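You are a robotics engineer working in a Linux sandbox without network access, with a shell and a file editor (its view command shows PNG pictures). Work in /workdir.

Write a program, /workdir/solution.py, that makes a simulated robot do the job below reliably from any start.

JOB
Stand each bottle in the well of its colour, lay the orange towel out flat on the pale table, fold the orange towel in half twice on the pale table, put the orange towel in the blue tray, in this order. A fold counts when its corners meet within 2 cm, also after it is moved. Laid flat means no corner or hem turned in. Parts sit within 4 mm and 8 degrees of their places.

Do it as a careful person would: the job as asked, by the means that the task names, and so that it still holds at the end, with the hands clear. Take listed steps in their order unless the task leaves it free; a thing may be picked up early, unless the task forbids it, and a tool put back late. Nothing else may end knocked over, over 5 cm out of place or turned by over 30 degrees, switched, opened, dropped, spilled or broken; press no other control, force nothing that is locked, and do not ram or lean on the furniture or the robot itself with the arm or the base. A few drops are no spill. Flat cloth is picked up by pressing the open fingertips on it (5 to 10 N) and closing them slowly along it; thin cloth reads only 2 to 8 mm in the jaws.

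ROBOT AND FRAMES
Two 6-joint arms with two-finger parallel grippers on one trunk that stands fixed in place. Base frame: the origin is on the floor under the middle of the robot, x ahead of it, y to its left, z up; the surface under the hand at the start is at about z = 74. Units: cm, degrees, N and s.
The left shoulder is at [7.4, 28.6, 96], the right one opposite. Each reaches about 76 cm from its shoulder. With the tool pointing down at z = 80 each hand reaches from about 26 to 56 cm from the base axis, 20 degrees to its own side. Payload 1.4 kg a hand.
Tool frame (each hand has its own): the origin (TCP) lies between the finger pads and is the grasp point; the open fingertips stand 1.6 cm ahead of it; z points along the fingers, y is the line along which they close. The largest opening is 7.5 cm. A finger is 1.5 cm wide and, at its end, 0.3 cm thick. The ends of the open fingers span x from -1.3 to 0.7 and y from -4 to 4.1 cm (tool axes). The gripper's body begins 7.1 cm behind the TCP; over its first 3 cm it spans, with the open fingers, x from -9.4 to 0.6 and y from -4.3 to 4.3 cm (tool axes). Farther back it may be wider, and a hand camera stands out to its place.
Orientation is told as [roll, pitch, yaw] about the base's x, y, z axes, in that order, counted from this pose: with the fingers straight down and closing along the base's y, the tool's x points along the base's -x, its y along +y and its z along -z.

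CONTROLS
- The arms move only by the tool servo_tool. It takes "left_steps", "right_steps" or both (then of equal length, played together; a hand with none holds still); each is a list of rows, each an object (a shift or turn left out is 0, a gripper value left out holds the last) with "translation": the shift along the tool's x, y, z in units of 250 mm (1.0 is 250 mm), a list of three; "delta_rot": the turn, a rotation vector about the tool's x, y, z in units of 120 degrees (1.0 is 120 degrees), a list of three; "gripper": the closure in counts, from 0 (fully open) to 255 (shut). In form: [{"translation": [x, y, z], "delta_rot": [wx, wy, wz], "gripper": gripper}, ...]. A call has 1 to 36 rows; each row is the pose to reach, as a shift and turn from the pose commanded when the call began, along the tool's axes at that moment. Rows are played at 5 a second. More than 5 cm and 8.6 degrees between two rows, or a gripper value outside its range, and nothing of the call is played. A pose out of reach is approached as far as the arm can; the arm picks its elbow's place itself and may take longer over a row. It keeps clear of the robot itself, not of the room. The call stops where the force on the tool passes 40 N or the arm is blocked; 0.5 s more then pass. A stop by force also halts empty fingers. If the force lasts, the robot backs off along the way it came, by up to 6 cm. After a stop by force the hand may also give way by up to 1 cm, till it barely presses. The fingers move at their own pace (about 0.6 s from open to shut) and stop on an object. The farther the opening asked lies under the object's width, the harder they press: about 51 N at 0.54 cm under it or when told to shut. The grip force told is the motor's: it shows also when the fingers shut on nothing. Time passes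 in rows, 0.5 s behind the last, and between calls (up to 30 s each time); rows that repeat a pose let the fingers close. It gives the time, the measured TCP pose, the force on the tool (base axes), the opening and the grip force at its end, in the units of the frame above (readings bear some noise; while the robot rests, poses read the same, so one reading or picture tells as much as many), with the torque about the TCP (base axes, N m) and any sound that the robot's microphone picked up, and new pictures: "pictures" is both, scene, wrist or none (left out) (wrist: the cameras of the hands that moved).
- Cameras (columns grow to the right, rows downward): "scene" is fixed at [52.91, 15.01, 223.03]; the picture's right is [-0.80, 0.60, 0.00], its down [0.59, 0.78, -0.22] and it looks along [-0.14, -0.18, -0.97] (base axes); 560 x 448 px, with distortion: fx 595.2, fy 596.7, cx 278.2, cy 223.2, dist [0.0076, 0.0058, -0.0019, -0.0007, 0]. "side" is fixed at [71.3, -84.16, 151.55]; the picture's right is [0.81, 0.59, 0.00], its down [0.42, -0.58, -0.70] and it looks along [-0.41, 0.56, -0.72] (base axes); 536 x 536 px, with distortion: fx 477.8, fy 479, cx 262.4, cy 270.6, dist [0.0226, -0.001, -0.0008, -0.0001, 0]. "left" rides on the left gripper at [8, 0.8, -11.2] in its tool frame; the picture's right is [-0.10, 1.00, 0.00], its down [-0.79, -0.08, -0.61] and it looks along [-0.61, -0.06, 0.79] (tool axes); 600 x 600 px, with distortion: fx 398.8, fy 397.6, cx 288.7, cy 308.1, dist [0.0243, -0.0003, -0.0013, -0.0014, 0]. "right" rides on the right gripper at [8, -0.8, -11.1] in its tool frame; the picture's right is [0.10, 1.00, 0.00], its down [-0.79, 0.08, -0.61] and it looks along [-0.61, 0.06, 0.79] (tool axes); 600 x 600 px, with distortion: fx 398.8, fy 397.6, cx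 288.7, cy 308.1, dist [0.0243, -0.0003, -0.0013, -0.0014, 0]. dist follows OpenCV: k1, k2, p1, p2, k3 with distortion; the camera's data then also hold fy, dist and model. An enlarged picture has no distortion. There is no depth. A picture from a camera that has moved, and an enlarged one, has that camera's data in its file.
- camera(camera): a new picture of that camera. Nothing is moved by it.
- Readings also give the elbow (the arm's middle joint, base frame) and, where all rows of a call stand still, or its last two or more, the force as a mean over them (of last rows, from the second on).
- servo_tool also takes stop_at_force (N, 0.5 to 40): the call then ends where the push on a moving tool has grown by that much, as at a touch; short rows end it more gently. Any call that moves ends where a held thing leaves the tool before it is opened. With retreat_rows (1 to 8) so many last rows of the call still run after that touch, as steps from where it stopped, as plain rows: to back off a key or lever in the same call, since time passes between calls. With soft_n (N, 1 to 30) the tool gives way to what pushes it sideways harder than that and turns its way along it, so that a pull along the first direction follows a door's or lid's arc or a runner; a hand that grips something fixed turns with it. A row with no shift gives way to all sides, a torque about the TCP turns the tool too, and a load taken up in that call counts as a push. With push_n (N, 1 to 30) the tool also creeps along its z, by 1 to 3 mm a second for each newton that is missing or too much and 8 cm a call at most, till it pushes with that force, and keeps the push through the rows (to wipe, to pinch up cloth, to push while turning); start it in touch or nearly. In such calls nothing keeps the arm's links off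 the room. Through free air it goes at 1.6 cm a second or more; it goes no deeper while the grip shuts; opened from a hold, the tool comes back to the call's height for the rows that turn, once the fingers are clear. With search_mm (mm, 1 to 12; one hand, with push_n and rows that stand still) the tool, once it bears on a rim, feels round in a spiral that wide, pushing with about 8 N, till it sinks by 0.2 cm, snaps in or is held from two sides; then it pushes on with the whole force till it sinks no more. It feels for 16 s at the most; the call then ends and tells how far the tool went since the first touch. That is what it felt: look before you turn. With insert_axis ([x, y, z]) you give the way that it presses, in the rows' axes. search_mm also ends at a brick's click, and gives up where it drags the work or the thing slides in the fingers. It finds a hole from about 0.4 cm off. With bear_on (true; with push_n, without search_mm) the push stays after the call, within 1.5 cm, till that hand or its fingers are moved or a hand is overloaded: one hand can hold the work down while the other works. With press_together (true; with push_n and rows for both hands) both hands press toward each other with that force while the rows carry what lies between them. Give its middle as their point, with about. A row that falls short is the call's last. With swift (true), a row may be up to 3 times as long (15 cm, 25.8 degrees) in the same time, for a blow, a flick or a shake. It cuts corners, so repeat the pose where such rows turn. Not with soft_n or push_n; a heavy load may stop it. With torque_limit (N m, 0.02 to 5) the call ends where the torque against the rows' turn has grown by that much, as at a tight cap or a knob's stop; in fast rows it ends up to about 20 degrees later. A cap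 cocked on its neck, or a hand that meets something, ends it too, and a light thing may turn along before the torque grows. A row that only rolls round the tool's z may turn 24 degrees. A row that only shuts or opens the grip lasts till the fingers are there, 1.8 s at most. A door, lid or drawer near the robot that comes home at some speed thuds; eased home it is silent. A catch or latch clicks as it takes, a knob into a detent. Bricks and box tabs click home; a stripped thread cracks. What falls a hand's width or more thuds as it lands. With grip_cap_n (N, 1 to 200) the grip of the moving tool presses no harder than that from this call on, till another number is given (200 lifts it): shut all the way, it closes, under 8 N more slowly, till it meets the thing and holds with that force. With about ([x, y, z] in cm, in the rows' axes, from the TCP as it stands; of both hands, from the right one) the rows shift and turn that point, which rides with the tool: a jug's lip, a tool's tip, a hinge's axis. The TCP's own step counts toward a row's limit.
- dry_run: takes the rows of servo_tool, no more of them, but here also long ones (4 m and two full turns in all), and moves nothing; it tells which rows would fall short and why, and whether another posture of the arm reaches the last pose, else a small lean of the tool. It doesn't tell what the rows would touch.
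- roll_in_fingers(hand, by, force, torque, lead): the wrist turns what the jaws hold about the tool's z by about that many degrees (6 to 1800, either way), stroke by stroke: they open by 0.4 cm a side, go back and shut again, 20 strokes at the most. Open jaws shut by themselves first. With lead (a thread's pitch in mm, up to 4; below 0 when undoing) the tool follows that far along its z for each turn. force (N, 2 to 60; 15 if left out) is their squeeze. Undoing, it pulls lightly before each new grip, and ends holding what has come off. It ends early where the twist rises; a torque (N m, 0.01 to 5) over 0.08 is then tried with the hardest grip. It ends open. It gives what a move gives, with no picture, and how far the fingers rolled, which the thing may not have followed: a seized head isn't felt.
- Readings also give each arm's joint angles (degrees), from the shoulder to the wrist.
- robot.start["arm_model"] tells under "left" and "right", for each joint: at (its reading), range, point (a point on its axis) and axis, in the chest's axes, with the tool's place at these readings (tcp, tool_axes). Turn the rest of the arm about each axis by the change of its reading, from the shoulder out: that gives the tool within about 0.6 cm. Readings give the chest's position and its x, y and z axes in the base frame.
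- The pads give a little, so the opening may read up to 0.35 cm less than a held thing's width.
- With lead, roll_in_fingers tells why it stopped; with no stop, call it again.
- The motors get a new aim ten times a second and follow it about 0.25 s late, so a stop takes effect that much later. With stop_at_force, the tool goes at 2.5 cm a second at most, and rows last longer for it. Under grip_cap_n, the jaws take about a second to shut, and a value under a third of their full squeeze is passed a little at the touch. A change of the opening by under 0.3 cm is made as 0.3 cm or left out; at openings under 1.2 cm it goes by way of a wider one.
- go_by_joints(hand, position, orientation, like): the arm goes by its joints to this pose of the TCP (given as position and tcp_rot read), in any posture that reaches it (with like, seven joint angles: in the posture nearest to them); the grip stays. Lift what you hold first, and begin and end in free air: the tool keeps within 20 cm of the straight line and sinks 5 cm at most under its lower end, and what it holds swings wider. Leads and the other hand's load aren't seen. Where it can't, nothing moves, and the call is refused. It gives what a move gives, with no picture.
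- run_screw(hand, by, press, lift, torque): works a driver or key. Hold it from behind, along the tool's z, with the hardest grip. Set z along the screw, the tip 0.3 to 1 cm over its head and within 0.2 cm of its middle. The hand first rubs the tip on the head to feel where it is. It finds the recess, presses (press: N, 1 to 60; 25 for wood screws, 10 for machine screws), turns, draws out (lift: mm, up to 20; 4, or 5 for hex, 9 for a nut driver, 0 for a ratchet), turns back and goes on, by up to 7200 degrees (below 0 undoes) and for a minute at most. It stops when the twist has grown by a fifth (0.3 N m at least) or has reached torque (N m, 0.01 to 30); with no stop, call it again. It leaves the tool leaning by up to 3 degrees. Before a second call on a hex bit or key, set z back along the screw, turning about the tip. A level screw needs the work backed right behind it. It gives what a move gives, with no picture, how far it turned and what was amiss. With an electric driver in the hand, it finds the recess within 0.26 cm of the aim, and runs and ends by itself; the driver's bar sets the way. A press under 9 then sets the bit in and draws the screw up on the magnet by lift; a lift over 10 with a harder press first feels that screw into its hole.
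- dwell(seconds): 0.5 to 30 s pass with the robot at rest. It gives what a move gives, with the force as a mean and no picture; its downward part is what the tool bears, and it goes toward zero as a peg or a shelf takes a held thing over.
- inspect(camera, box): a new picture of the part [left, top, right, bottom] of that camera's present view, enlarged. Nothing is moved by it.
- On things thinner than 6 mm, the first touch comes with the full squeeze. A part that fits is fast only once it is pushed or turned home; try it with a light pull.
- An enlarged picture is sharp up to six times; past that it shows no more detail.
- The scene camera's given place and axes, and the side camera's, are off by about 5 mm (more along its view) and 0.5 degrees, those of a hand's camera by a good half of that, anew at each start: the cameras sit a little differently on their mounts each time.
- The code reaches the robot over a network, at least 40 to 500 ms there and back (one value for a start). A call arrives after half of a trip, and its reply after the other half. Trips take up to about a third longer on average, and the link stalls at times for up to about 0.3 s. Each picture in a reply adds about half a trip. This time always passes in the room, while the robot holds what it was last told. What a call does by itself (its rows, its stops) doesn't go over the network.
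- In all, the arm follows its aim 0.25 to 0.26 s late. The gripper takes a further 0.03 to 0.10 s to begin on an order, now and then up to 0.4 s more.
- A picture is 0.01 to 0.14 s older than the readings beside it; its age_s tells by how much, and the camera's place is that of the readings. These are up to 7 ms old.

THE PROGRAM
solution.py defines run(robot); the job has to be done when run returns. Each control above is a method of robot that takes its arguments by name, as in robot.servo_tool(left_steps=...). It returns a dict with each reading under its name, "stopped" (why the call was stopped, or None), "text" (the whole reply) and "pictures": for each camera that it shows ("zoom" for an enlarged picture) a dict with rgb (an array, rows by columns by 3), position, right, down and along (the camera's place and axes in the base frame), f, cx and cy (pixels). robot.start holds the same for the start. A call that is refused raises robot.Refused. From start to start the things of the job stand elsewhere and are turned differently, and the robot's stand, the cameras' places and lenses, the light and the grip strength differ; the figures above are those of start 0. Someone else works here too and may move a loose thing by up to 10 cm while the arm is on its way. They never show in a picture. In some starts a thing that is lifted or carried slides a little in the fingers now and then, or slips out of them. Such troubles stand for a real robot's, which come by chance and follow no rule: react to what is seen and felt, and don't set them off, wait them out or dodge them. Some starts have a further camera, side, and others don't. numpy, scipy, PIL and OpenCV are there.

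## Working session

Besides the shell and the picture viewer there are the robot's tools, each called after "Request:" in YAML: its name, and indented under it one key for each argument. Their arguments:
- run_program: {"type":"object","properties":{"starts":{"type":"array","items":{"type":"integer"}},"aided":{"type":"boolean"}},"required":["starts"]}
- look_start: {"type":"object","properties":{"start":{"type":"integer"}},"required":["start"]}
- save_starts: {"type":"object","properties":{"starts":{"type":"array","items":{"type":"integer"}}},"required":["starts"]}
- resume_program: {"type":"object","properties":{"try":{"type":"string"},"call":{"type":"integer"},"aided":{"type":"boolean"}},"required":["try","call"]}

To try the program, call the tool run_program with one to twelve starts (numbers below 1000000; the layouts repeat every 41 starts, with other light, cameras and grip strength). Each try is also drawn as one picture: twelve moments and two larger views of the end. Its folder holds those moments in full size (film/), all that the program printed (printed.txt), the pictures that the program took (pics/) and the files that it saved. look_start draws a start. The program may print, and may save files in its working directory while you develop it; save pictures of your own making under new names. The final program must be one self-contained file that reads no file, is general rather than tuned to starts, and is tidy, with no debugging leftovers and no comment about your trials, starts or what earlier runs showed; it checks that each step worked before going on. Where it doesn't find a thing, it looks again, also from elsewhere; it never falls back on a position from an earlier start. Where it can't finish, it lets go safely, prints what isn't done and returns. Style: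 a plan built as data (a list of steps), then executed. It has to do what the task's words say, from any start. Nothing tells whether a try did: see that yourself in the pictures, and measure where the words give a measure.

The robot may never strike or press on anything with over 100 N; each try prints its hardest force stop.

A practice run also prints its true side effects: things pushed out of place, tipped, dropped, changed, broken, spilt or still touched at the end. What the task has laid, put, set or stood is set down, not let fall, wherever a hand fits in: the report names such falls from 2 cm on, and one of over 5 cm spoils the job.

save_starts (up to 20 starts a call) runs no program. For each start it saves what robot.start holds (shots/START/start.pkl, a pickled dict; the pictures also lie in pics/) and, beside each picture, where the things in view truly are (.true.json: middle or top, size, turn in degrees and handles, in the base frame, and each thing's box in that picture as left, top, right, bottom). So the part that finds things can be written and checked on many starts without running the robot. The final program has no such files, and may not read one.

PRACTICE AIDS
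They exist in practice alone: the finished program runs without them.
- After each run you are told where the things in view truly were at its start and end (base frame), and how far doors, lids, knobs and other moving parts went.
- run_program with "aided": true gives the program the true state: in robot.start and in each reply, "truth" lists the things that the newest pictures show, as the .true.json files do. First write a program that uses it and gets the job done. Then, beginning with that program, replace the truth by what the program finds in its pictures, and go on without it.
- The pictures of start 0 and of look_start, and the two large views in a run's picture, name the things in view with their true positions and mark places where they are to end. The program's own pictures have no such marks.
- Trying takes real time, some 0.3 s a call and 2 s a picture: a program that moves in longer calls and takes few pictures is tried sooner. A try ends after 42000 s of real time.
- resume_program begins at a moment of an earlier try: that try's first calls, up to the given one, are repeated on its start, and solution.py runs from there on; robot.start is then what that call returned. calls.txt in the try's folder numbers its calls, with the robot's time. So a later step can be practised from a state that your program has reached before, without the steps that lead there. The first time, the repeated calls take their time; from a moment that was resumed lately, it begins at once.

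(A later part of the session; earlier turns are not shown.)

```bash
cd /workdir && cat src/p2_reach.py src/p3_calibrate.py
```

```text
# ---------------------------------------------------------------- reaching past things

Box = namedtuple("Box", "pose half rounding")


def ball(centre, radius):
    return Box(Pose(centre, np.eye(3)), np.zeros(3), radius)


def box_distance(box, points):
    over = np.abs(local(box.pose, points)) - box.half
    return norm(np.maximum(over, 0)) + np.minimum(over.max(-1), 0) - box.rounding


# The plate that bears the arms, and the mast between them.
OWN_BODY = [Box(Pose(np.array([0.0, 0.0, 82.5]), np.eye(3)), np.array([16.7, 42.5, 3.7]), 0.0),
            Box(Pose(np.array([-6.0, 0.0, 125.0]), np.eye(3)), np.array([4.0, 3.0, 40.0]), 2.0)]
ARM_RADIUS = 4.6
# Distance from the fingertip, and the finger's breadth and thickness there.
FINGER_SHAPE = [(0.15, 1.5, 0.3), (1, 1.9, 0.45), (2, 2.4, 0.7), (3, 3.5, 1), (4, 4.8, 1.4),
                (5.5, 7, 2.2)]
# Balls (x, y, z, radius) for the gripper's body, its motor, the wrist and the camera.
HAND_BULK = ([(x, y, -7.4, 1.5) for x in (-0.8, -4.4, -8) for y in (-3.1, 0, 3.1)]
             + [(-4.4, 0, -11.5, 3.3), (*WRIST, 3.5), (4, 0, -11.5, 1.5), (8.9, 0, -12.3, 2.3)])
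# A few large balls for the room that the hands leave each other.
HAND_ROOM = [(0, 0, -1, 3.5), (-4.8, 0, -7.5, 8.3), (*WRIST, 4), (8.9, 0, -12.3, 4.2)]


def hand_balls(opening=None):
    """Balls that stand for a hand; without an opening, for shut fingers and only coarsely."""
    if opening is None:
        return [(0, 0, 0.6, 1), (-1, 0, -3, 2.2)] + HAND_BULK
    return [(0.7 - thick / 2 - share * (broad - thick), side * (opening + thick) / 2,
             FINGERTIP[2] - back, thick / 2) for back, broad, thick in FINGER_SHAPE
            for share in (0, 0.5, 1) for side in (-1, 1)] + HAND_BULK


def arm_balls(hand, poses, balls):
    """Centres and radii of a hand's balls in these poses, and of six more for the forearm."""
    balls = np.array(balls, float)
    elbow, end, _, _ = skeleton(hand, inverse(hand, poses))
    centres = poses.p[..., None, :] + balls[:, :3] @ np.swapaxes(poses.R, -1, -2)
    return (np.concatenate([centres, np.linspace(end, elbow, 6, axis=-2)], -2),
            np.r_[balls[:, 3], [3.8] * 6])


def clearance(hand, poses, obstacles, opening=None, other=None):
    """For each pose, the least gap to the table, the obstacles, the robot and the other hand."""
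    centres, radii = arm_balls(hand, poses, hand_balls(opening))
    gaps = [box_distance(box, centres) - radii for box in OWN_BODY + obstacles]
    gaps.append((centres[..., 2] - TABLE_Z - radii)[..., -6 - len(HAND_BULK):])
    near = centres[..., :-6, :] - shoulder(hand)
    for link in (centres[..., -1:, :] - shoulder(hand), -10 * UP):
        share = np.clip((near * link).sum(-1) / (link * link).sum(-1), 0, 1)
        gaps.append(norm(near - share[..., None] * link) - ARM_RADIUS - radii[:-6])
    if other is not None:
        centres, radii = arm_balls(hand, poses, HAND_ROOM)
        others, sizes = arm_balls(opposite(hand), other, HAND_ROOM)
        gaps.append((norm(centres[..., None, :] - others) - sizes).min(-1) - radii)
    return np.min([gap.min(-1) for gap in gaps], axis=0)


def opposite(hand):
    return "right" if hand == "left" else "left"


def tightness(gap):
    return np.where(gap > 0.15, 5 * np.clip(1 - gap / 2.5, 0, 1) ** 2, np.inf)


def awkwardness(rig, hand, poses, obstacles, opening=None, other=None):
    """A cost for each pose that rises near obstacles and the joints' ends, to infinity."""
    slack = rig.arms[hand].slack(poses)
    cost = np.where(slack > 1.5, 4 * np.clip(1 - slack / 14, 0, 1) ** 2, np.inf)
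    fit = np.isfinite(cost)
    if fit.any():
        cost[fit] += tightness(clearance(hand, chosen(poses, fit), obstacles, opening, other))
    return cost


def swing(hand, a, b, count=3):
    """Waypoints from pose a to pose b, with all joints turning evenly."""
    return [forward(hand, q)
            for q in np.linspace(inverse(hand, a), inverse(hand, b), count + 1)[1:]]


def route(rig, hand, goal, obstacles):
    """Four waypoints that take a raised hand to a raised goal, clear of the obstacles."""
    arm = rig.arms[hand]
    straight = arm.between(arm.aim, goal, [0.25, 0.5, 0.75, 1])
    ends = inverse(hand, stacked([arm.aim, goal]))
    ahead = forward(hand, [ends[:, 0].mean(), 12, 96, 62, 0, ends[:, 5].mean()])
    ways = [swing(hand, arm.aim, goal, 4), [chosen(straight, k) for k in range(4)],
            swing(hand, arm.aim, ahead, 2) + swing(hand, ahead, goal, 2)]

    def room(way):
        poses = stacked([pose for a, b in zip([arm.aim] + way, way) for pose in swing(hand, a, b)])
        sag = poses.p[:, 2].min() - min(arm.aim.p[2], goal.p[2])
        return min(clearance(hand, poses, obstacles, arm.opening).min(), 3 + sag, 1.5)

    return max(ways, key=room)


def approach(rig, goals, obstacles, **options):
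    """Take raised hands to raised goals: together, or else one after the other."""
    def ways(hands):
        return {hand: route(rig, hand, goals[hand], obstacles) for hand in hands}

    stopped = rig.move(ways(goals), **options)
    if stopped == OUT_OF_REACH and len(goals) > 1:
        for hand in (*goals, *goals):
            stopped = rig.move(ways([hand]), **options)
    if stopped or any(norm(rig.arms[hand].pose.p - goals[hand].p) > 2 for hand in goals):
        raise Trouble(stopped or "the arms are in each other's way")


def raise_hands(rig, obstacles, hands=tuple(HANDS)):
    """Draw low hands up to the height at which they pass over everything."""
    ways = {}
    for hand in hands:
        arm = rig.arms[hand]
        rise = TRAVEL_Z - placed(arm.aim, FINGERTIP)[2]
        if rise > 1:
            shift = at_height(combinations((-6, -3, 0, 3, 6), (-6, -3, 0, 3, 6)).T, rise)
            turns = np.tile(arm.aim.R, (len(shift), 1, 1))
            cost = norm(shift[:, :2]) + sum(np.minimum(awkwardness(
                rig, hand, Pose(arm.aim.p + share * shift, turns), obstacles, arm.opening), 30)
                for share in (0.3, 0.6, 1))
            ways[hand] = [shifted(arm.aim, shift[cost.argmin()])]
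    if ways and rig.move(ways):
        for hand, way in ways.items():
            rig.move({hand: way})


# Joint angles that hold an arm over the robot's own plate, or folded back behind it.
RESTING = {
    "left": [(-60, -3, 103, 70, 0, 0), (-85, -3, 103, 70, 0, 0), (-10, -55, 135, -60, 0, 0)],
    "right": [(-50, -3, 103, 70, 0, 0), (-90, -3, 103, 70, 0, 0), (-115, -3, 103, 70, 0, 0)],
}


def hidden_by(hand, pose, eye, points):
    """Which points an arm in this pose hides from the eye."""
    centres, radii = arm_balls(hand, pose, hand_balls())
    centres = np.vstack([centres, np.linspace(centres[-1], shoulder(hand), 6)]) - eye
    widths = np.arcsin(np.minimum((np.r_[radii, [ARM_RADIUS] * 6] + 1.5) / norm(centres), 1))
    return (unit(points - eye) @ unit(centres).T > np.cos(widths)).any(-1)


def clear_view(rig, points, hands=tuple(HANDS)):
    """Rest those arms that hide any of these points from the scene camera; they must be raised."""
    ways = {}
    for hand in hands:
        now = inverse(hand, rig.arms[hand].aim)
        best = min([now] + RESTING[hand], key=lambda q: 1e-4 * np.abs(now - q).max()
                   + hidden_by(hand, forward(hand, q), rig.scene.pose.p, points).mean())
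        if best is not now:
            ways[hand] = route(rig, hand, forward(hand, best), [])
    if ways:
        rig.travel(ways)


# ---------------------------------------------------------------- calibration

GRAIN_GRID = Grid((16, -45), (88, 55), 0.125)
WOOD = np.array([170.0, 140.0, 98.0])
# Reach from the shoulder, swing toward the middle, height, lean and spin of the hands.
CALIBRATION_STATIONS = [(29, 30, 94, -5, 55), (41, 20, 91, -6, 45), (57, 15, 95, 35, -10),
                        (42, 18, 92, 15, -65), (31, 15, 96, 10, -20)]


def wood_grain(view, reach=300.0):
    """The bare table in a view from above: its grain, where that shows, and its colour."""
    flat = view.from_above(view.rgb, GRAIN_GRID).astype(np.float32)
    soft = blurred(flat, 1.5) + 1
    red, yellow = np.log(soft[..., 0] / soft[..., 1]), np.log(soft[..., 1] / soft[..., 2])
    bare = (soft[..., 1] > 25) & (red > 0.03) & (red < 0.5) & (yellow > 0.12) & (yellow < 0.85)
    bare &= hull_mask(bare.shape, GRAIN_GRID.pixel(view.pose.p + circle(reach)))
    if bare.sum() < 100:
        return 0 * red, bare, None
    bare &= (abs(red - np.median(red[bare])) < 0.1) & (abs(yellow - np.median(yellow[bare])) < 0.2)
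    colour = np.median(soft[bare], axis=0)
    bare = morph(bare, cv2.MORPH_ERODE, 3)

    def mean(image, sigma):
        return blurred(image * bare, sigma) / (blurred(bare, sigma) + 1e-4)

    light = np.log(flat.mean(2) + 5)
    grain = mean(light, 0.9) - mean(light, 3)
    return bare * grain / np.sqrt(mean(grain ** 2, 5) + 1e-5), bare, colour


def match_grain(chart, view, search):
    """Pairs of table points: where the view puts a patch of grain, and where the chart has it."""
    half = 20
    grain, bare, _ = wood_grain(view, 1.5 * (view.pose.p[2] - TABLE_Z))
    usable = cv2.blur((bare & (chart != 0)).astype(np.float32), (2 * half + 1,) * 2) > 0.75
    wide = half + search
    pairs = []
    for i, j in itertools.product(*(range(wide, n - wide, 24) for n in chart.shape)):
        if not usable[i, j]:
            continue
        score = cv2.matchTemplate(chart[i - wide:i + wide + 1, j - wide:j + wide + 1],
                                  grain[i - half:i + half + 1, j - half:j + half + 1],
                                  cv2.TM_CCOEFF_NORMED)
        a, b = np.unravel_index(score.argmax(), score.shape)
        if score[a, b] > 0.4 and min(a, b) > 0 and max(a, b) < 2 * search:
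            fine = [0.5 * (s[0] - s[2]) / (s[0] - 2 * s[1] + s[2] - 1e-9)
                    for s in (score[a - 1:a + 2, b], score[a, b - 1:b + 2])]
            pairs.append([(i, j), (i + a - search + fine[0], j + b - search + fine[1])])
    return GRAIN_GRID.point(np.reshape(pairs, (-1, 2, 2)))


def locate_camera(chart, view):
    """The pose at which a hand camera's view fits the chart of the grain, or None."""
    view = View(view.rgb, view.K, view.pose)
    for search, tolerance, share in ((40, 0.3, 0.0), (10, 0.15, 0.3), (4, 0.15, 0.55)):
        pairs = match_grain(chart, view, search)
        if len(pairs) < 10:
            return None
        H, agree = cv2.findHomography(pairs[:, 0, :2], pairs[:, 1, :2], cv2.RANSAC, tolerance)
        if H is None or agree.sum() < max(8 + 20 * share, share * len(pairs)):
            return None
        pairs = pairs[agree[:, 0] > 0]

        def misfit(change):
            rays = (pairs[:, 0] - view.pose.p) @ turn_by(change[3:]).T
            eye = view.pose.p + change[:3]
            miss = eye + rays * (TABLE_Z - eye[2]) / rays[:, 2:] - pairs[:, 1]
            return np.r_[miss[:, :2].ravel() / 0.04, change / [1, 1, 1, 3, 3, 3]]

        change = least_squares(misfit, np.zeros(6), loss="soft_l1").x
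        view.pose = Pose(view.pose.p + change[:3], turn_by(change[3:]) @ view.pose.R)
    return view.pose


def recharted(pose, change):
    """A pose after the chart is shifted, turned and scaled (in per cent) on the table."""
    middle, R = np.array([45.0, 0.0, TABLE_Z]), turn("z", change[2])
    return Pose(middle + (pose.p - middle) @ R.T * (1 + change[3] / 100) + at_height(change, 0),
                R @ pose.R)


def fit_errors(rig, sightings):
    """Set the arms' errors from (read tool pose, seen camera pose) pairs; gives the chart's."""
    known = {hand: [stacked(poses) for poses in zip(*pairs)]
             for hand, pairs in sightings.items() if pairs}

    def misfit(values):
        terms = [values[:4] / [1.4, 1.4, 0.6, 0.6]]
        for (hand, arm), errors in zip(rig.arms.items(), values[4:].reshape(2, -1)):
            terms.append((errors - USUAL_ERRORS) / ERROR_SPREAD)
            if hand in known:
                model = arm.camera_pose(known[hand][0], errors)
                seen = recharted(known[hand][1], values[:4])
                miss = np.c_[(seen.p - model.p) / 0.1,
                             turn_vector(seen.R @ model.R.transpose(0, 2, 1)) / 0.22]
                terms.append((miss / (1 + (norm(miss)[:, None] / 6) ** 2) ** 0.3).ravel())
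        return np.concatenate(terms)

    values = np.concatenate([np.zeros(4)] + [arm.errors for arm in rig.arms.values()])
    values = least_squares(misfit, values, max_nfev=15).x
    for arm, errors in zip(rig.arms.values(), values[4:].reshape(2, -1)):
        arm.errors = errors
    dbg("calibration", [len(s) for s in sightings.values()], values[:4], "cost", np.sum(misfit(values) ** 2))  #dbg
    return values[:4]


def chart_table(rig):
    """The grain of the table as the scene camera sees it."""
    tiles = [wood_grain(rig.look_around(np.array([x, y, TABLE_Z]), 24))
             for x, y in itertools.product((38, 66), (-15, 22))]
    colours = [colour for _, _, colour in tiles if colour is not None]
    if not colours:
        raise Trouble("the table is not in the picture")
    rig.balance["scene"] = WOOD / np.mean(colours, axis=0)
    cover = np.maximum(sum(bare.astype(int) for _, bare, _ in tiles), 1)
    return (sum(grain for grain, _, _ in tiles) / cover).astype(np.float32)


def calibrate(rig):
    """Find how the arms and the cameras truly lie, and the cameras' colour casts."""
    rig.travel({hand: [Pose(np.clip(arm.aim.p, [0, -30, 96], [60, 30, 130]), arm.aim.R)]
                for hand, arm in rig.arms.items()})
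    clear_view(rig, Grid((26, -30), (70, 35), 6).points().reshape(-1, 3))
    chart = chart_table(rig)
    sightings, colours = {hand: [] for hand in HANDS}, {hand: [] for hand in HANDS}
    change = np.zeros(4)
    for visit, (reach, swing, z, lean, spin) in enumerate(2 * CALIBRATION_STATIONS):
        again = visit >= len(CALIBRATION_STATIONS)
        if again and min(map(len, sightings.values())) >= 4:
            break
        rig.travel({hand: [Pose(at_height(shoulder(hand) + (reach + 2 * again)
                                          * heading(-side * swing), z),
                                attitude(-side * swing, lean) @ turn("z", -side * spin))]
                    for hand, side in HANDS.items()}, opening=0.0, rest=1)
        for hand, arm in rig.arms.items():
            view = rig.hand_view(hand)
            view.pose = recharted(view.pose, -change)
            seen = locate_camera(chart, view)
            if seen is not None and norm(turn_vector(seen.R @ view.pose.R.T)) < 12:
                sightings[hand].append((arm.read, seen))
                colours[hand].append(wood_grain(view, 45)[2])
        change = fit_errors(rig, sightings)
    if min(map(len, sightings.values())) < 2:
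        raise Trouble("the hand cameras could not be matched to the scene camera")
    rig.scene.pose = recharted(rig.scene.pose, change)
    for hand in HANDS:
        rig.balance[hand] = WOOD / np.median(colours[hand], axis=0)
```

```bash
cd /workdir && cat src/p6_cloth.py src/dbg.py src/tcommon.py src/t14.py; cat dev/last.sh; head -c 1500 src/res.py
```

```text
# ---------------------------------------------------------------- handling cloth

EMPTY_JAWS = 0.12

# The middle of the open jaws, the bearing of the line along which they close, their opening, and
# whether the finger that stands toward that bearing stays put, so that it drags no cloth.
Pinch = namedtuple("Pinch", "point across opening anchored tilt", defaults=[5.5, True, 0.0])
Grasp = namedtuple("Grasp", "pinch pose")


def best_pair(poses, costs):
    """The least cost for one or both hands, and the index of the pose that each takes for it."""
    total = next(iter(costs.values()))
    if len(poses) == 1:
        return total.min(), {hand: total.argmin() for hand in poses}
    few = {hand: np.argsort(costs[hand])[:60] for hand in HANDS}
    (left, radii), (right, _) = (arm_balls(hand, chosen(poses[hand], few[hand]), HAND_ROOM)
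                                 for hand in HANDS)
    gap = norm(left[:, None, :, None] - right[None, :, None]) - radii[:, None] - radii
    total = (costs["left"][few["left"], None] + costs["right"][few["right"]]
             + tightness(gap.min((2, 3))))
    picks = np.unravel_index(total.argmin(), total.shape)
    return total.min(), {hand: few[hand][k] for hand, k in zip(HANDS, picks)}


def plan_grasps(rig, pinches, obstacles, freedom=15.0, hands=None, then=None):
    """The cost and the grasps for one or two pinches, each given to the hand that suits it.

    freedom tells how far the jaws may turn, and then is a motion that is to follow.
    """
    off, flip, lean = combinations(freedom * np.arange(-3, 4) / 1.5, (90, -90), range(-30, 41, 10))
    plans = []
    for order in [hands] if hands else itertools.permutations(HANDS, len(pinches)):
        poses, costs = {}, {}
        for hand, pinch, motion in zip(order, pinches, then or [None] * 2):
            low = tip_pose(at_height(pinch.point, TABLE_Z),
                           attitude(pinch.across + flip + off, lean, -np.sign(flip) * pinch.tilt))
            other = rig.arms[opposite(hand)].aim if hands and len(hands) == 1 else None
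            cost = (off / freedom) ** 2 + (lean / 25) ** 2 + sum(
                awkwardness(rig, hand, shifted(low, z * UP), obstacles, pinch.opening, other) / 2
                for z in (0, 7, TRAVEL_Z - TABLE_Z))
            if motion:
                later = awkwardness(rig, hand, Pose(placed(motion, low.p), motion.R @ low.R), obstacles)
                change = np.hypot(np.subtract.outer(off + flip, off + flip),
                                  np.subtract.outer(lean, lean))
                cost += np.minimum((later + (change / 20) ** 2).min(1), 30)
            poses[hand], costs[hand] = low, cost
        cost, picks = best_pair(poses, costs)
        plans.append((cost, {hand: Grasp(pinch, chosen(poses[hand], picks[hand]))
                             for hand, pinch in zip(order, pinches)}))
    return min(plans, key=lambda plan: plan[0])


def hover(rig, grasps, obstacles):
    approach(rig, {hand: shifted(grasp.pose, (TRAVEL_Z - TABLE_Z) * UP)
                   for hand, grasp in grasps.items()}, obstacles,
             opening=max(grasp.pinch.opening for grasp in grasps.values()))


def pinch_cloth(rig, grasps, thickness=0.6):
    """From above: press the open fingertips on the cloth, close them along it and lift it."""
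    rig.travel({hand: [shifted(grasp.pose, (thickness + z) * UP) for z in (2.5, 1, 0)]
                for hand, grasp in grasps.items()}, loaded=True)
    for hand, (pinch, pose) in grasps.items():
        widths = np.r_[[pinch.opening] * 2, np.arange(pinch.opening, 1.2, -0.5), 0]
        drift = pinch.anchored * at_height(pose.R[:, 1], 0) * np.sign(pose.R[:, 1] @ heading(pinch.across)) / 2
        # Rows in which the hand stands still would each wait for the fingers.
        way = [shifted(pose, thickness * UP + drift * (pinch.opening - width)
                       + 0.12 * (1 - k % 2) * pose.R[:, 0]) for k, width in enumerate(widths)]
        press = {"push_n": 6, "insert_axis": (-UP @ pose.R).tolist()}
        if rig.move({hand: way}, opening=widths, **press):
            rig.set_jaws([hand], 0.0, **press)
    rig.travel({hand: [Pose(rig.arms[hand].pose.p + 4 * UP, grasp.pose.R)]
                for hand, grasp in grasps.items()}, speed=8)
    check_hold(rig, grasps)


def check_hold(rig, hands):
    for hand in hands:
        if rig.arms[hand].opening < EMPTY_JAWS:
            raise Trouble(f"the {hand} hand holds no cloth")


TILTS = combinations(*[range(-105, 106, 15)] * 3).T
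TILTS = TILTS[norm(TILTS) <= 106]


def carry(rig, stations, obstacles, **options):
    """Lead held cloth through stations.

    A station is ({hand: the fingertip's place with the tool's axes}, how far these may turn).
    """
    poses = {hand: arm.aim for hand, arm in rig.arms.items()}
    ways = {hand: [] for hand in stations[0][0]}
    for tips, freedom in stations:
        between = unit(tips["left"].p - tips["right"].p) if len(tips) > 1 else np.zeros(3)
        turned = (norm(TILTS) ** 2 - 0.75 * (TILTS @ between) ** 2) / freedom ** 2
        choices, costs = {}, {}
        for hand, tip in tips.items():
            choices[hand] = tip_pose(tip.p, turn_by(TILTS) @ tip.R)
            motion = norm(inverse(hand, choices[hand]) - inverse(hand, poses[hand]))
            other = None if len(tips) > 1 else poses[opposite(hand)]
            costs[hand] = (turned + (motion / 120) ** 2
                           + awkwardness(rig, hand, choices[hand], obstacles, other=other))
        cost, picks = best_pair(choices, costs)
        if np.isinf(cost):
            raise Trouble("the cloth cannot be carried there")
        for hand in tips:
            poses[hand] = chosen(choices[hand], picks[hand])
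            ways[hand].append(poses[hand])
        dbg("  carry", [(h[0], tips[h].p, TILTS[picks[h]]) for h in tips], cost)  #dbg
    stopped = rig.move(ways, loaded=len(ways) > 1, **options)
    if stopped and (stopped == OUT_OF_REACH or "stop_at_force" not in options):
        raise Trouble(stopped)
    check_hold(rig, ways)


def let_go(rig, hands, obstacles):
    rig.set_jaws(hands, [1.5, 2.5, 3.5], loaded=True)
    raise_hands(rig, obstacles, hands)


def frame(origin, facing):
    return Pose(np.asarray(origin, float), turn("z", facing))


def motion_between(a, b):
    R = b.R @ a.R.T
    return Pose(b.p - R @ a.p, R)


def holds_in(line, grasps):
    """The fingertips' places and the tools' axes in the frame of the line that they hold."""
    return {hand: Pose(local(line, placed(grasp.pose, FINGERTIP)), line.R.T @ grasp.pose.R)
            for hand, grasp in grasps.items()}


def station(holds, line, ahead, height, freedom):
    """The station at which the held line is so far ahead of a line on the table and above it."""
    return {hand: Pose(placed(line, hold.p + [ahead, 0, height]), line.R @ hold.R)
            for hand, hold in holds.items()}, freedom


def laying(holds, line, length, drag, height):
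    """Stations that set hanging cloth down, free end first, and draw it back to the line."""
    return [station(holds, line, length + drag, length + 1.5, 45),
            station(holds, line, 0.75 * length + drag / 3, 0.8 * length, 45),
            station(holds, line, 0.35 * length, 0.4 * length + 1, 30),
            station(holds, line, 0, height, 15)]



# ---- development only
import pickle, traceback, sys, time
np.set_printoptions(precision=2, suppress=True, linewidth=220)
_LOG = open('log.txt', 'w', buffering=1)
_S = dict(n=0, t=0, truth={}, views=0, last=None)
def _f(x): return round(float(x), 2) if isinstance(x, (float, np.floating)) else x
def dbg(*a): print('[%d %.0fs]' % (_S['n'], _S['t']), *map(_f, a), file=_LOG)
def dbg_move(rig, hand, goal, reply, options):
    arm = rig.arms[hand]
    dbg('   mv', hand[0], 'tip', arm.tip, 'err', arm.read.p - goal.p, norm(turn_vector(goal.R.T @ arm.read.R)), 'F', arm.force, 'w', arm.opening, options or '', reply['stopped'] or '',
        [l for l in reply['text'].split('\n') if not l.startswith(('left_', 'right_', 'chest', 'time', 'left joints', 'right joints', 'stopped in'))] or '')
def dbg_view(rig, view, name):
    _S['views'] += 1
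    view.id = _S['n']
    with open('views.pkl', 'ab') as f:
        pickle.dump(dict(n=_S['n'], name=name, jpg=cv2.imencode('.jpg', view.rgb, [1, 97, cv2.IMWRITE_JPEG_SAMPLING_FACTOR, cv2.IMWRITE_JPEG_SAMPLING_FACTOR_444])[1], K=view.K, pose=tuple(view.pose), balance=view.balance, truth=dict(_S['truth']),
                         tools={h: tuple(a.pose) for h, a in rig.arms.items()}, openings={h: a.opening for h, a in rig.arms.items()}), f)
def dbg_img(name, rgb): cv2.imwrite('d%03d_%s.jpg' % (_S['n'], name), np.ascontiguousarray(rgb[..., ::-1]))
def truth(name): return _S['truth'].get(name)
def _take_truth(reply):
    for t in reply.get('truth') or []: _S['truth'][t['name']] = t
_call = Rig.call
def _logged(self, control, **k):
    _S['n'] += 1
    reply = _call(self, control, **k)
    _S['t'] = reply.get('time', _S['t']); _S['last'] = reply
    _take_truth(reply)
    return reply
Rig.call = _logged
def save_cal(rig):
    pickle.dump(dict(errors={h: a.errors for h, a in rig.arms.items()}, scene=tuple(rig.scene.pose), balance=rig.balance), open('cal.pkl', 'wb'))
AREA=np.array([[18,-42,74],[72,-42,74],[72,15,74],[18,15,74.]])
def corners(rig,side=True):
    rig.look(AREA)
    if side: rig.call('inspect',camera='side',box=[170,60,430,320])
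    t=truth('orange towel');dbg('towel',{k:v for k,v in t.items() if k not in('name','box','corners')});return np.array(t['own_corners'])
def true_obstacles():
    o=[]
    for n,t in _S['truth'].items():
        if 'foot_top_z' in t and t['tilt']<20: o.append(Box(Pose(np.array(t['centre'])-OFF,turn('z',t['yaw'])),np.array(t['size'])/2,0.))
    return o
def side_zoom(rig,p,r=8):
    if 'side' not in _S: _S['side']=rig.call('camera',camera='side')['pictures']['side']
    v=View.of(_S['side']);px=v.pixel(p+circle(r));c=px.mean(0);s=max(np.ptp(px,axis=0).max()/2,45)
    rig.call('inspect',camera='side',box=[int(c[0]-s),int(c[1]-s),int(c[0]+s),int(c[1]+s)])
    t=truth('orange towel');dbg('towel',t['own_corners'],t['top_z'],t['lies_open']);return np.array(t['own_corners'])
def wrist_zoom(rig,h): rig.call('inspect',camera=h,box=[140,100,440,400])
def take(rig,P,O,show=True):
    # P: hand -> (centre, inward direction, preferred yaw)
    poses={}
    for h,(p,d,yaw) in P.items():
        lean=np.arange(-30,41,10);R=attitude(yaw,lean);cost=(lean/25)**2+awkwardness(rig,h,tip_pose(at_height(p,74),R),O,6.)+awkwardness(rig,h,tip_pose(at_height(p,88),R),O,6.)
        poses[h]=tip_pose(at_height(p,74),R[cost.argmin()]);dbg(h,cost.min(),lean[cost.argmin()])
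    hover(rig,poses,O);pinch_cloth(rig,poses,{h:P[h][1] for h in P})
    if show:
        for h in P: wrist_zoom(rig,h)
    return poses
OFF=np.array([1.25,.55,0]);GRID=Grid((18,-35),(60,8),4).points().reshape(-1,3)
def tc(): return np.array(truth('orange towel')['own_corners'])-OFF
def G(p,across,opening,anch,yaw,lean=0,side=0): return Grasp(Pinch(p,across,opening,anch),tip_pose(at_height(p,74),attitude(yaw,lean,side)))
def fold_over(rig,O,F,width,length,layers,target,drag=0):
    a=bearing(F.R[:,0])
    P=[Pinch(placed(F,[1.15,s*(width/2-.95),0]),a-30*s,5.5,True,8.*(layers-1)) for s in (1,-1)]
    then=[motion_between(frame(p.point,0),frame(placed(F,[length-drag-4.7,s*(width/2-1.3),3]),65*s)) for p,s in zip(P,(1,-1))]
    cost,gr=plan_grasps(rig,P,O,15.,then=then);dbg(cost,{h:(yaw_of(g.pose.R),g.pose.R[:,2]) for h,g in gr.items()})
    S={h:np.sign(local(F,g.pinch.point)[1]) for h,g in gr.items()}
    hover(rig,gr,O)
    try: pinch_cloth(rig,gr,.6*layers)
    finally:
        for h in gr: wrist_zoom(rig,h)
    dbg(tc().ravel(),[x.tip for x in rig.arms.values()])
    def st(E,x,z,share):
        T={}
        for h,s in S.items():
            now=(bearing(gr[h].pose.R[:,1])-a+90)%180-90
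            T[h]=Pose(placed(E,[x,(width/2-1.2)*s,z]),turn('z',share*(38*s-now))@gr[h].pose.R)
        return T,25
    if drag: carry(rig,[st(F,3,8,0),st(F,4,18,.2),st(F,6,31,.4)],O,speed=14)
    else: carry(rig,[st(F,4,7,.1),st(F,8,11,.3),st(F,13,12,.5)],O,speed=12)
    side_zoom(rig,placed(F,[8,0,12]),22)
    E=target()
    carry(rig,([st(F,5,23,.5),st(E,-15,15,.6)] if drag else [])+[st(E,-9,8,.8),st(E,-4.7,2.5+.5*layers,1)],O,speed=10)
    for h in gr: wrist_zoom(rig,h)
    dbg(tc().ravel(),[x.tip for x in rig.arms.values()])
    out={h:heading(bearing(E.R[:,0])+40*s) for h,s in S.items()}
    rig.move({h:[shifted(rig.arms[h].aim,out[h]*k) for k in (.5,1,1.5,2)] for h in HANDS},opening=[1.5,2.5,3.5,4.5],loaded=True)
    rig.move({h:[shifted(rig.arms[h].aim,out[h]*1.5+4*UP)] for h in HANDS},speed=8)
    for h in gr: wrist_zoom(rig,h)
    raise_hands(rig,O);clear_view(rig,GRID);corners(rig,False);side_zoom(rig,placed(E,[-9,0,0]),19)
def edge(l,r): return frame(at_height((l+r)/2,74),bearing(l-r)-90)
def run(robot):
    rig=resumed_rig(robot);O=true_obstacles()
    try:
        c=tc();fold_over(rig,O,edge(c[2],c[3]),29.6,45,1,lambda:edge(tc()[1],tc()[0]),22);dbg('FOLD1')
        c=tc();E=edge(c[1],c[0]);b=22.3*E.R[:,0]
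        fold_over(rig,O,edge(c[1],c[1]-b),22.3,29.6,2,lambda:edge(tc()[0],tc()[0]-b))
    except Trouble as e: print('trouble',e);corners(rig)
#!/bin/bash
# last.sh cols size: log digest and pictures of the newest resumed run
d=$(ls -d /workdir/runs/* | tail -1); date; echo $d
grep -vE "^\[[0-9]+ [0-9]+s\]    mv .* w [0-9.]+ +$" $d/log.txt | sed "s/np.float64//g; s/array//g; s/'centre.*'own_corners'://; s/err \[[^]]*\]//" | sed -E 's/([0-9]\.[0-9]{2})[0-9]+/\1/g' | cut -c1-190
python3 /workdir/dev/m.py $(basename $d) ${1:-5} ${2:-340} $(ls $d/pics/*.png | xargs -n1 basename | cut -d_ -f1 | uniq | tail -n +${3:-5})

import base64
def resumed_rig(robot):
    cal=pickle.loads(base64.b64decode('gASVJQMAAAAAAAB9lCiMBmVycm9yc5R9lCiMBGxlZnSUjBZudW1weS5fY29yZS5tdWx0aWFycmF5lIwMX3JlY29uc3RydWN0lJOUjAVudW1weZSMB25kYXJyYXmUk5RLAIWUQwFilIeUUpQoSwFLEIWUaAeMBWR0eXBllJOUjAJmOJSJiIeUUpQoSwOMATyUTk5OSv////9K/////0sAdJRiiUOAfo8TIe2x4j8FEEUZWSfQv8EMwivTaeE/EgI2gYYy8D8h/yfPuGkKwDRLegezywXAEI7FsPNIsz+71lGbeuXgP1HV1DF94OI/ex7cyLUbwj+72/idnMTTP+Zt0E9PuYS/yaZEDNuOrr+PIx2dBlmsv03RcxboxMK/nnlZfkvKqT+UdJRijAVyaWdodJRoBmgJSwCFlGgLh5RSlChLAUsQhZRoE4lDgPnu3E907/u/CIQxT4WH2z9XgBonLrPaP9ArSTfy5ARAdcSpSwNH/j/jISF2wRrpvzMSakIdiqG/ZEfQSQIh4T+vsrIdntXnP5H1VfZbZcE/sM0OGHmcxb8xSeR/qtGwP14HrV8pQba/tkLABamX07+GxieohUaxv+ydewGjYmi/lHSUYnWMBXNjZW5llGgGaAlLAIWUaAuHlFKUKEsBSwOFlGgTiUMY+XAYpyiCT0Di1nYZOI09QBK213EFW2xAlHSUYmgGaAlLAIWUaAuHlFKUKEsBSwNLA4aUaBOJQ0gG/s45XvDpv7l9NLeiu+E/7eFGPwE9yL+YU6U4oL3iP1RjcLVHi+g/l+aIe9fG0L8AAAAAAAAAAIqw4emVstS/uY0G8BZI7r+UdJRihpSMB2JhbGFuY2WUfZQoaB9oBmgJSwCFlGgLh5RSlChLAUsDhZRoE4lDGOETxCSCSPQ/PqUpoUqQ9D++T+ENSavzP5R0lGJoA2gGaAlLAIWUaAuHlFKUKEsBSwOFlGgTiUMYYy3eWyox8j8u/FUfJvvyPzYcVZmyAPM/lHSUYmgYaAZoCUsAhZRoC4eUUpQoSwFLA4WUaBOJQxgNoUVOWXrzP6W4a694e/Q/22gvyGBL9D+UdJRidXUu'))
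    start=dict(robot.dwell(seconds=0.5));start['pictures']={}
    for c in ('left','right','scene'):
        o=robot.camera(camera=c);start['pictures'][c]=o['pictures'][c];_take_truth(o)
    class Proxy:
        def __getattr__(self,k): return start if k=='start' else getattr(robot,k)
    rig=Rig(Proxy());_S['n']=4
    for h,a i
```

```bash
cd /workdir && python3 - <<'E'
s=open('src/t14.py').read()
i=s.index('def run(robot)')
open('src/tfold.py','w').write(s[:i])
open('src/t14.py','w').write('''def run(robot):
    rig=resumed_rig(robot);O=true_obstacles()
    try:
        c=tc();fold_over(rig,O,edge(c[2],c[3]),29.6,45,1,lambda:edge(tc()[1],tc()[0]),22);dbg('FOLD1')
    except Trouble as e: print('trouble',e);corners(rig)
''')
E
python3 dev/build.py res tcommon tfold t14
```

```text
1045 lines
```

Request:
resume_program:
  try: "025_start22"
  call: 139
  aided: true

```text
start 22: the program ran to its end; ended at 229 s after 13 calls; force stops 0; side effects: drip towel is still touched; picture: runs/026_start22/film.png
truly, at the start (base frame, cm): white bottle holder middle [39.7, 33.8, 76.3], turned 101.0 degrees; green treatment bottle middle [32.6, 8.0, 78.9], turned -40.0 degrees; blue treatment bottle middle [30.3, 32.9, 78.9], turned 127.0 degrees; yellow treatment bottle middle [30.7, 22.9, 78.9], turned 11.0 degrees; purple treatment bottle middle [42.0, 14.0, 78.9], turned -60.0 degrees; red treatment bottle middle [23.6, 14.7, 75.4], turned 90.0 degrees; orange towel middle [42.7, -13.0, 76.3], its own corners [[52.0, -13.4, 74.3], [46.7, -2.8, 74.3], [36.7, -0.6, 77.9], [33.2, -24.0, 74.3]], 27% lying open; pale table top [55.0, -29.2, 74.0], turned 90.0 degrees; towel tray top [44.6, -51.5, 74.4], turned -110.0 degrees; small project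 board middle [37.1, 20.6, 74.4], turned -90.0 degrees; blue tray middle [44.6, -51.5, 75.7], turned -110.0 degrees
truly, at the end (base frame, cm): white bottle holder middle [39.7, 33.8, 76.3], turned 101.0 degrees; green treatment bottle middle [32.6, 8.0, 78.9], turned -40.0 degrees; blue treatment bottle middle [30.3, 32.9, 78.9], turned 127.0 degrees; yellow treatment bottle middle [30.7, 22.9, 78.9], turned 11.0 degrees; purple treatment bottle middle [42.0, 14.0, 78.9], turned -60.0 degrees; red treatment bottle middle [23.6, 14.7, 75.4], turned 90.0 degrees; orange towel middle [47.1, -12.2, 74.4], its own corners [[70.1, -26.0, 74.3], [68.3, 3.3, 75.1], [28.9, -0.8, 78.7], [25.1, -26.9, 75.3]], 96% lying open; pale table top [55.0, -29.2, 74.0], turned 90.0 degrees; towel tray top [44.6, -51.5, 74.4], turned -110.0 degrees; small project board middle [37.1, 20.6, 74.4], turned -90.0 degrees; blue tray middle [44.6, -51.5, 75.7], turned -110.0 degrees
trouble the right hand holds no cloth
```

```bash
cd /workdir && dev/last.sh 5 340
```

```text
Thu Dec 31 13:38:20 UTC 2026
/workdir/runs/026_start22
[4 0s] 1.4 {'left': ((-109.80), ([-0.06, -0.16, -0.98])), 'right': ((110.19), ([-0.06,  0.16, -0.98]))}
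[7 223s]    mv l tip [27.76  0.24 74.54]  1.52 F [-2.8  2.2  6.9] w 0.21 {'push_n': 6, 'insert_axis': [0.17, 0.0, 0.98]}  
[8 227s]    mv r tip [ 27.55 -26.4   74.36]  0.94 F [-1.6  0.1  7. ] w 0.0 {'push_n': 6, 'insert_axis': [0.17, 0.0, 0.98]}  
[13 228s] towel { [[70.1, -26.0, 74.3], [68.3, 3.3, 75.1], [28.9, -0.8, 78.7], [25.1, -26.9, 75.3]], 'lies_open': 0.96}
4 pictures
```

View /workdir/viz/a.jpg

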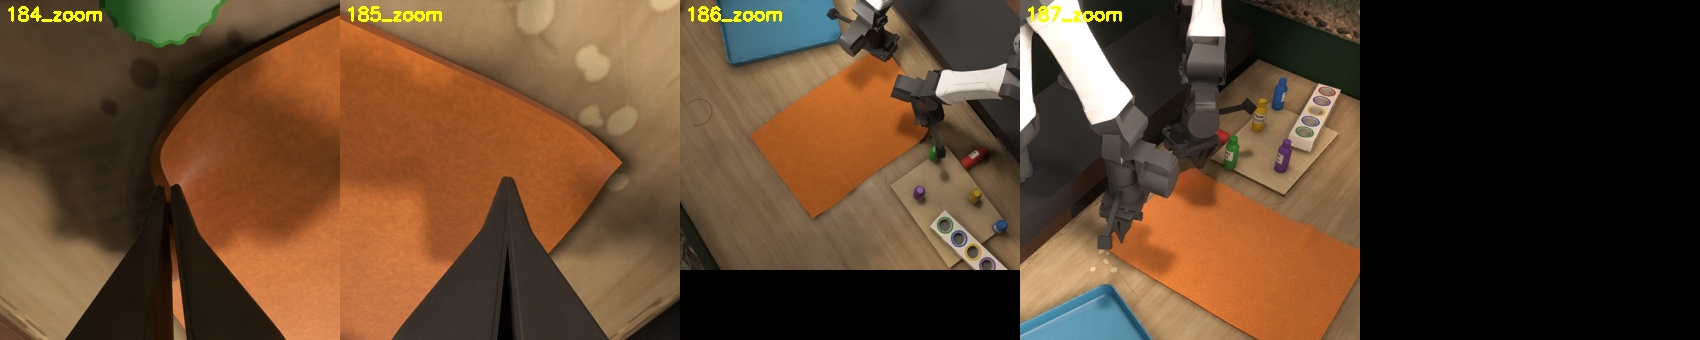

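```bash
cd /workdir && cat runs/026_start22/log.txt | cut -c1-260; cat src/t13.py; grep -E "push_n|towel" runs/025_start22/log.txt | cut -c1-250
```

```text
[4 0s] 1.4 {'left': (np.float64(-109.80310806192809), array([-0.06, -0.16, -0.98])), 'right': (np.float64(110.19689193807191), array([-0.06,  0.16, -0.98]))}
[5 219s]    mv l tip [25.53  0.92 87.98] err [ 0.23  0.25 -0.01] 0.48 F [-1.7  1.5  0. ] w 5.48   
[5 219s]    mv r tip [ 25.36 -27.11  88.2 ] err [-0.   -0.05  0.2 ] 0.31 F [ 0.2  0.1 -0.2] w 5.48   
[6 220s]    mv l tip [25.84  0.73 74.6 ] err [0.53 0.07 0.01] 0.59 F [ 1.1 -2.   4.1] w 5.46   
[6 220s]    mv r tip [ 25.29 -27.18  74.79] err [-0.06 -0.15  0.19] 0.31 F [-0.2  0.3  1.6] w 5.48   
[7 223s]    mv l tip [27.76  0.24 74.54] err [-0.09  0.5  -0.07] 1.52 F [-2.8  2.2  6.9] w 0.21 {'push_n': 6, 'insert_axis': [0.1736481776669303, 0.0, 0.984807753012208]}  
[8 227s]    mv r tip [ 27.55 -26.4   74.36] err [-0.37 -0.31 -0.27] 0.94 F [-1.6  0.1  7. ] w 0.0 {'push_n': 6, 'insert_axis': [0.17364817766693033, 0.0, 0.9848077530122081]}  
[9 228s]    mv l tip [28.37 -0.33 78.07] err [ 0.54 -0.53 -0.49] 0.31 F [ 0.3 -0.7 -0.7] w 0.21   
[9 228s]    mv r tip [ 27.8  -26.39  78.36] err [0.27 0.02 0.01] 0.49 F [-0.5  0.9 -1.3] w 0.0   
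[13 228s] towel {'centre': [47.1, -12.2, 74.4], 'top_z': 78.9, 'own_corners': [[70.1, -26.0, 74.3], [68.3, 3.3, 75.1], [28.9, -0.8, 78.7], [25.1, -26.9, 75.3]], 'lies_open': 0.96}
def run(robot):
    rig=resumed_rig(robot);O=true_obstacles()
    try:
        c=at_height(tc(),74);A=frame(c.mean(0),bearing(c[0]+c[1]-c[2]-c[3]));B=frame([47.5,-13,74],0)
        def P(F,z): return {h:tip_pose(placed(F,[1,11*s,z]),F.R@attitude(-40*s,14)) for h,s in HANDS.items()}
        approach(rig,P(A,12),O,opening=7.);rig.travel({h:[P(A,3)[h],P(A,.6)[h]] for h in HANDS},loaded=True)
        rig.move({h:[P(A,.6)[h]]*3+[P(B,.6)[h]] for h in HANDS},push_n=2,speed=4)
        raise_hands(rig,O);clear_view(rig,GRID);corners(rig,False);dbg('READY')
        fold_a(rig,O)
    except Trouble as e: print('trouble',e);corners(rig)
def fold_a(rig,O):
        c=at_height(tc(),74);F=frame((c[2]+c[3])/2,bearing(c[2]-c[3])-90);a=bearing(F.R[:,0])
        gr={'left':G(c[2]+1.5*heading(a-40),a-35,5.5,True,a-125),'right':G(c[3]+1.5*heading(a+40),a+30,5.5,True,a+118)}
        hover(rig,gr,O);pinch_cloth(rig,gr)
        for h in gr: wrist_zoom(rig,h)
        def st(F,x,z,half,turned): return {h:Pose(placed(F,[x,half*s,z]),turn('z',turned*s)@gr[h].pose.R) for h,s in HANDS.items()},25
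        for half in (13,13.5,14): carry(rig,[st(F,3,5,half,0)],O,speed=6);dbg('span',norm(rig.arms['left'].tip-rig.arms['right'].tip),[x.force for x in rig.arms.values()])
        carry(rig,[st(F,4,18,13.7,15),st(F,4,34,13.7,35)],O,speed=14);side_zoom(rig,placed(F,[5,0,25]),22)
        carry(rig,[st(F,3,24,13.7,35)],O,speed=14);side_zoom(rig,placed(F,[5,0,15]),22)
        c=at_height(tc(),74);E=frame((c[1]+c[0])/2,bearing(c[1]-c[0])-90)
        carry(rig,[st(E,-15,15,13.7,45),st(E,-7,8,13.7,60),st(E,-2,3,13.7,75)],O,speed=10)
        for h in gr: wrist_zoom(rig,h)
        dbg(tc(),[x.tip for x in rig.arms.values()])
        out={h:heading(bearing(E.R[:,0])+40*s) for h,s in HANDS.items()}
        rig.move({h:[shifted(rig.arms[h].aim,out[h]*k) for k in (.5,1,1.5,2)] for h in HANDS},opening=[1.5,2.5,3.5,4.5],loaded=True)
        for h in gr: wrist_zoom(rig,h)
        rig.move({h:[shifted(rig.arms[h].aim,out[h]*1.5+4*UP)] for h in HANDS},speed=8)
        for h in gr: wrist_zoom(rig,h)
        raise_hands(rig,O);clear_view(rig,GRID);corners(rig,False);side_zoom(rig,placed(E,[-11,0,0]),19)
[7 207s]    mv l tip [48.13 -2.04 74.58] err [-0.34 -0.06 -0.02] 0.72 F [-5.7  5.8  3.8] w 6.97 {'push_n': 2}  
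[7 207s]    mv r tip [ 48.47 -23.98  74.26] err [ 0.02  0.03 -0.34] 0.28 F [1.8 1.1 3.1] w 6.99 {'push_n': 2}  
[10 212s] towel {'centre': [47.3, -12.2, 74.3], 'top_z': 75.5, 'own_corners': [[70.0, -26.0, 74.3], [68.3, 3.3, 75.1], [25.4, 1.9, 75.1], [25.5, -27.2, 75.1]], 'lies_open': 0.97}
[13 222s]    mv l tip [27.8  -0.74 74.51] err [ 0.26  0.42 -0.09] 0.85 F [-2.6  1.8  6.6] w 0.27 {'push_n': 6, 'insert_axis': [0.0, 0.0, 1.0]}  
[14 225s]    mv r tip [ 27.84 -25.75  74.34] err [ 0.07 -0.26 -0.27] 0.75 F [-2.   0.3  6.2] w 0.44 {'push_n': 6, 'insert_axis': [0.0, 0.0, 1.0]}  
[23 233s] towel [[42.6, -29.3, 74.3], [42.8, 0.1, 75.3], [27.9, -0.2, 109.5], [28.9, -25.4, 108.7]] 109.5 0.36
[25 235s] towel [[42.6, -29.3, 74.3], [42.8, 0.1, 75.2], [28.6, -0.1, 99.7], [28.6, -25.3, 99.3]] 100.6 0.42
[37 248s] towel {'centre': [33.5, -14.6, 74.6], 'top_z': 75.9, 'own_corners': [[42.6, -29.3, 74.3], [42.9, 0.3, 74.3], [45.2, -0.5, 74.6], [45.9, -29.4, 74.3]], 'lies_open': 0.54}
[38 248s] towel [[42.6, -29.3, 74.3], [42.9, 0.3, 74.3], [45.2, -0.5, 74.6], [45.9, -29.4, 74.3]] 75.9 0.54
```

```bash
cd /workdir && cat dev/v.py dev/common.py dev/m.py dev/build.py dev/fake.py; python3 - <<'E'
import sys; sys.path.insert(0,'dev')
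from v import *
for r in ['006_start1','006_start3','006_start7','006_start22','006_start27']:
    print(r,[(v.n,v.name,v.rgb.shape[:2]) if hasattr(v,'n') else v for v in views(r)][-12:])
E
```

```text
#!/usr/bin/env python3
# v.py run cols size first last [name]: views from views.pkl
import sys,glob,cv2
sys.path.insert(0,'/workdir/dev')
from common import *
def views(run):
    import sol
    out=[]
    with open(f'/workdir/runs/{run}/views.pkl','rb') as f:
        while True:
            try: d=pickle.load(f)
            except EOFError: break
            v=sol.View(cv2.imdecode(d['jpg'],1),d['K'],sol.Pose(*d['pose']));v.balance=d['balance'];v.n=d['n'];v.name=d['name'];v.truth=d['truth'];v.tools={h:sol.Pose(*p) for h,p in d['tools'].items()};v.openings=d['openings'];out.append(v)
    return out
if __name__=='__main__':
    a=sys.argv;V=[v for v in views(a[1]) if int(a[4])<=v.n<=int(a[5]) and (len(a)<7 or v.name in a[6:])]
    montage([v.rgb for v in V],int(a[2]),'/workdir/viz/a.jpg',[v.n for v in V],int(a[3]));print(len(V))
import pickle,json,glob,os,numpy as np,cv2
def load(s): return pickle.load(open(f'/workdir/shots/{s}/start.pkl','rb'))
def truth(s):
    T={}
    for f in glob.glob(f'/workdir/shots/{s}/pics/*.true.json'):
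        for t in json.load(open(f))['things']: T[t['name']]=t
    return T
def montage(ims,cols,path,labels=None,size=None):
    ims=[np.ascontiguousarray(i) for i in ims]
    if size: ims=[cv2.resize(i,(int(i.shape[1]*size/max(i.shape[:2])),int(i.shape[0]*size/max(i.shape[:2]))),interpolation=cv2.INTER_AREA) for i in ims]
    h=max(i.shape[0] for i in ims);w=max(i.shape[1] for i in ims)
    rows=(len(ims)+cols-1)//cols
    M=np.zeros((rows*h,cols*w,3),np.uint8)
    for k,i in enumerate(ims):
        i=i.copy()
        if labels: cv2.putText(i,str(labels[k]),(5,20),0,0.6,(255,255,0),2)
        M[k//cols*h:k//cols*h+i.shape[0],k%cols*w:k%cols*w+i.shape[1]]=i
    cv2.imwrite(path,M[:,:,::-1])
#!/usr/bin/env python3
# m.py rundir cols size names...
import sys,glob,cv2
sys.path.insert(0,'/workdir/dev')
from common import *
d=sorted(glob.glob('/workdir/runs/'+sys.argv[1]+'*'))[0];cols=int(sys.argv[2]);size=int(sys.argv[3])
fs=[]
for n in sys.argv[4:]:
    fs+=sorted(glob.glob(f'{d}/pics/{n}*.png')+glob.glob(f'{d}/{n}*.png')+glob.glob(f'{d}/{n}*.jpg'))
montage([cv2.imread(f)[:,:,::-1] for f in fs],cols,'/workdir/viz/a.jpg',[os.path.basename(f)[:-4] for f in fs],size)
print(len(fs),'pictures')
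import sys,glob,re
src=''.join(open(f).read() for f in sorted(glob.glob('/workdir/src/p[0-9]*.py')))
if sys.argv[1:]==['final']:
    src=''.join(l for l in src.splitlines(True) if not l.rstrip().endswith('#dbg')).rstrip()+'\n'
else:
    open('/workdir/dev/sol.py','w').write(src+'\ndef dbg(*a):\n    if VERBOSE: print(*a)\nVERBOSE=False\ndef dbg_img(*a): pass\ndef dbg_view(*a): pass\ndef dbg_move(*a): pass\ndef truth(n): return None\ndef save_cal(r): pass\nnp.set_printoptions(precision=2,suppress=True,linewidth=200)\n')
    src+=open('/workdir/src/dbg.py').read()
    for t in sys.argv[1:]: src+=open(f'/workdir/src/{t}.py').read()
compile(src,'solution.py','exec')
open('/workdir/solution.py','w').write(src);print(len(src.splitlines()),'lines')
# offline stand-in for the robot: ideal servo, no physics
from sol import *
import sol,pickle
from common import load
class Fake:
    class Refused(Exception): pass
    def __init__(s,start): s.start=load(start);s.r={k:v for k,v in s.start.items() if k!='pictures'};s.t=0;s.hold=0.3
    def servo_tool(s,**k):
        for h in HANDS:
            st=k.get(h+'_steps')
            if not st: continue
            assert len(st)<=36
            p=np.array(s.r[h+'_position'],float);R=turn('xyz',s.r[h+'_tcp_rot'])@FINGERS_DOWN;lp,lR=p,R
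            for row in st:
                q,Q=p+R@np.array(row['translation'])*25,R@turn_by(np.array(row['delta_rot'])*120)
                assert norm(q-lp)<5 and norm(turn_vector(lR.T@Q))<8.6,(norm(q-lp),norm(turn_vector(lR.T@Q)))
                j=inverse(h,Pose(q,Q));sl=np.minimum(j-JOINT_RANGE[:,0],JOINT_RANGE[:,1]-j).min();cl=clearance(h,Pose(q,Q),[],4.)
                if sl<-.5 or cl<-.2: print('  !!',h,q,j,'slack %.1f clear %.1f'%(sl,cl))
                lp,lR=q,Q
                if 'gripper' in row: s.r[h+'_grip_width']=max(s.hold,7.5*(1-row['gripper']/255))
            s.r[h+'_position']=lp;s.r[h+'_tcp_rot']=Rotation.from_matrix(lR@FINGERS_DOWN).as_euler('xyz',degrees=True);n=len(st)
        s.t+=n/5+.5
        return dict(s.r,stopped=None,text='',time=s.t)
006_start1 [(26, 'scene', (445, 560)), (30, 'right', (600, 600)), (32, 'scene', (445, 560)), (35, 'scene', (445, 560)), (40, 'left', (600, 600)), (43, 'scene', (445, 560)), (47, 'scene', (445, 560)), (52, 'scene', (445, 560)), (57, 'right', (600, 600)), (60, 'scene', (445, 560)), (65, 'scene', (445, 560)), (70, 'scene', (445, 560))]
006_start3 [(26, 'scene', (445, 560)), (30, 'right', (600, 600)), (32, 'scene', (445, 560)), (35, 'scene', (445, 560)), (40, 'left', (600, 600)), (43, 'scene', (445, 560)), (47, 'scene', (445, 560)), (52, 'scene', (445, 560)), (57, 'right', (600, 600)), (60, 'scene', (445, 560)), (65, 'scene', (445, 560)), (70, 'scene', (445, 560))]
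006_start7 [(21, 'right', (600, 600)), (23, 'scene', (445, 560)), (24, 'scene', (445, 560)), (25, 'scene', (445, 560)), (26, 'scene', (445, 560)), (30, 'right', (600, 600)), (32, 'scene', (445, 560)), (35, 'scene', (445, 560)), (40, 'left', (600, 600)), (43, 'scene', (445, 560)), (47, 'scene', (445, 560)), (52, 'scene', (445, 560))]
006_start22 [(26, 'scene', (445, 560)), (30, 'right', (600, 600)), (32, 'scene', (445, 560)), (35, 'scene', (445, 560)), (40, 'left', (600, 600)), (43, 'scene', (445, 560)), (47, 'scene', (445, 560)), (52, 'scene', (445, 560)), (57, 'right', (600, 600)), (60, 'scene', (445, 560)), (65, 'scene', (445, 560)), (70, 'scene', (445, 560))]
006_start27 [(26, 'scene', (445, 560)), (30, 'right', (600, 600)), (32, 'scene', (445, 560)), (35, 'scene', (445, 560)), (40, 'left', (600, 600)), (43, 'scene', (445, 560)), (47, 'scene', (445, 560)), (52, 'scene', (445, 560)), (57, 'right', (600, 600)), (60, 'scene', (445, 560)), (65, 'scene', (445, 560)), (70, 'scene', (445, 560))]
```

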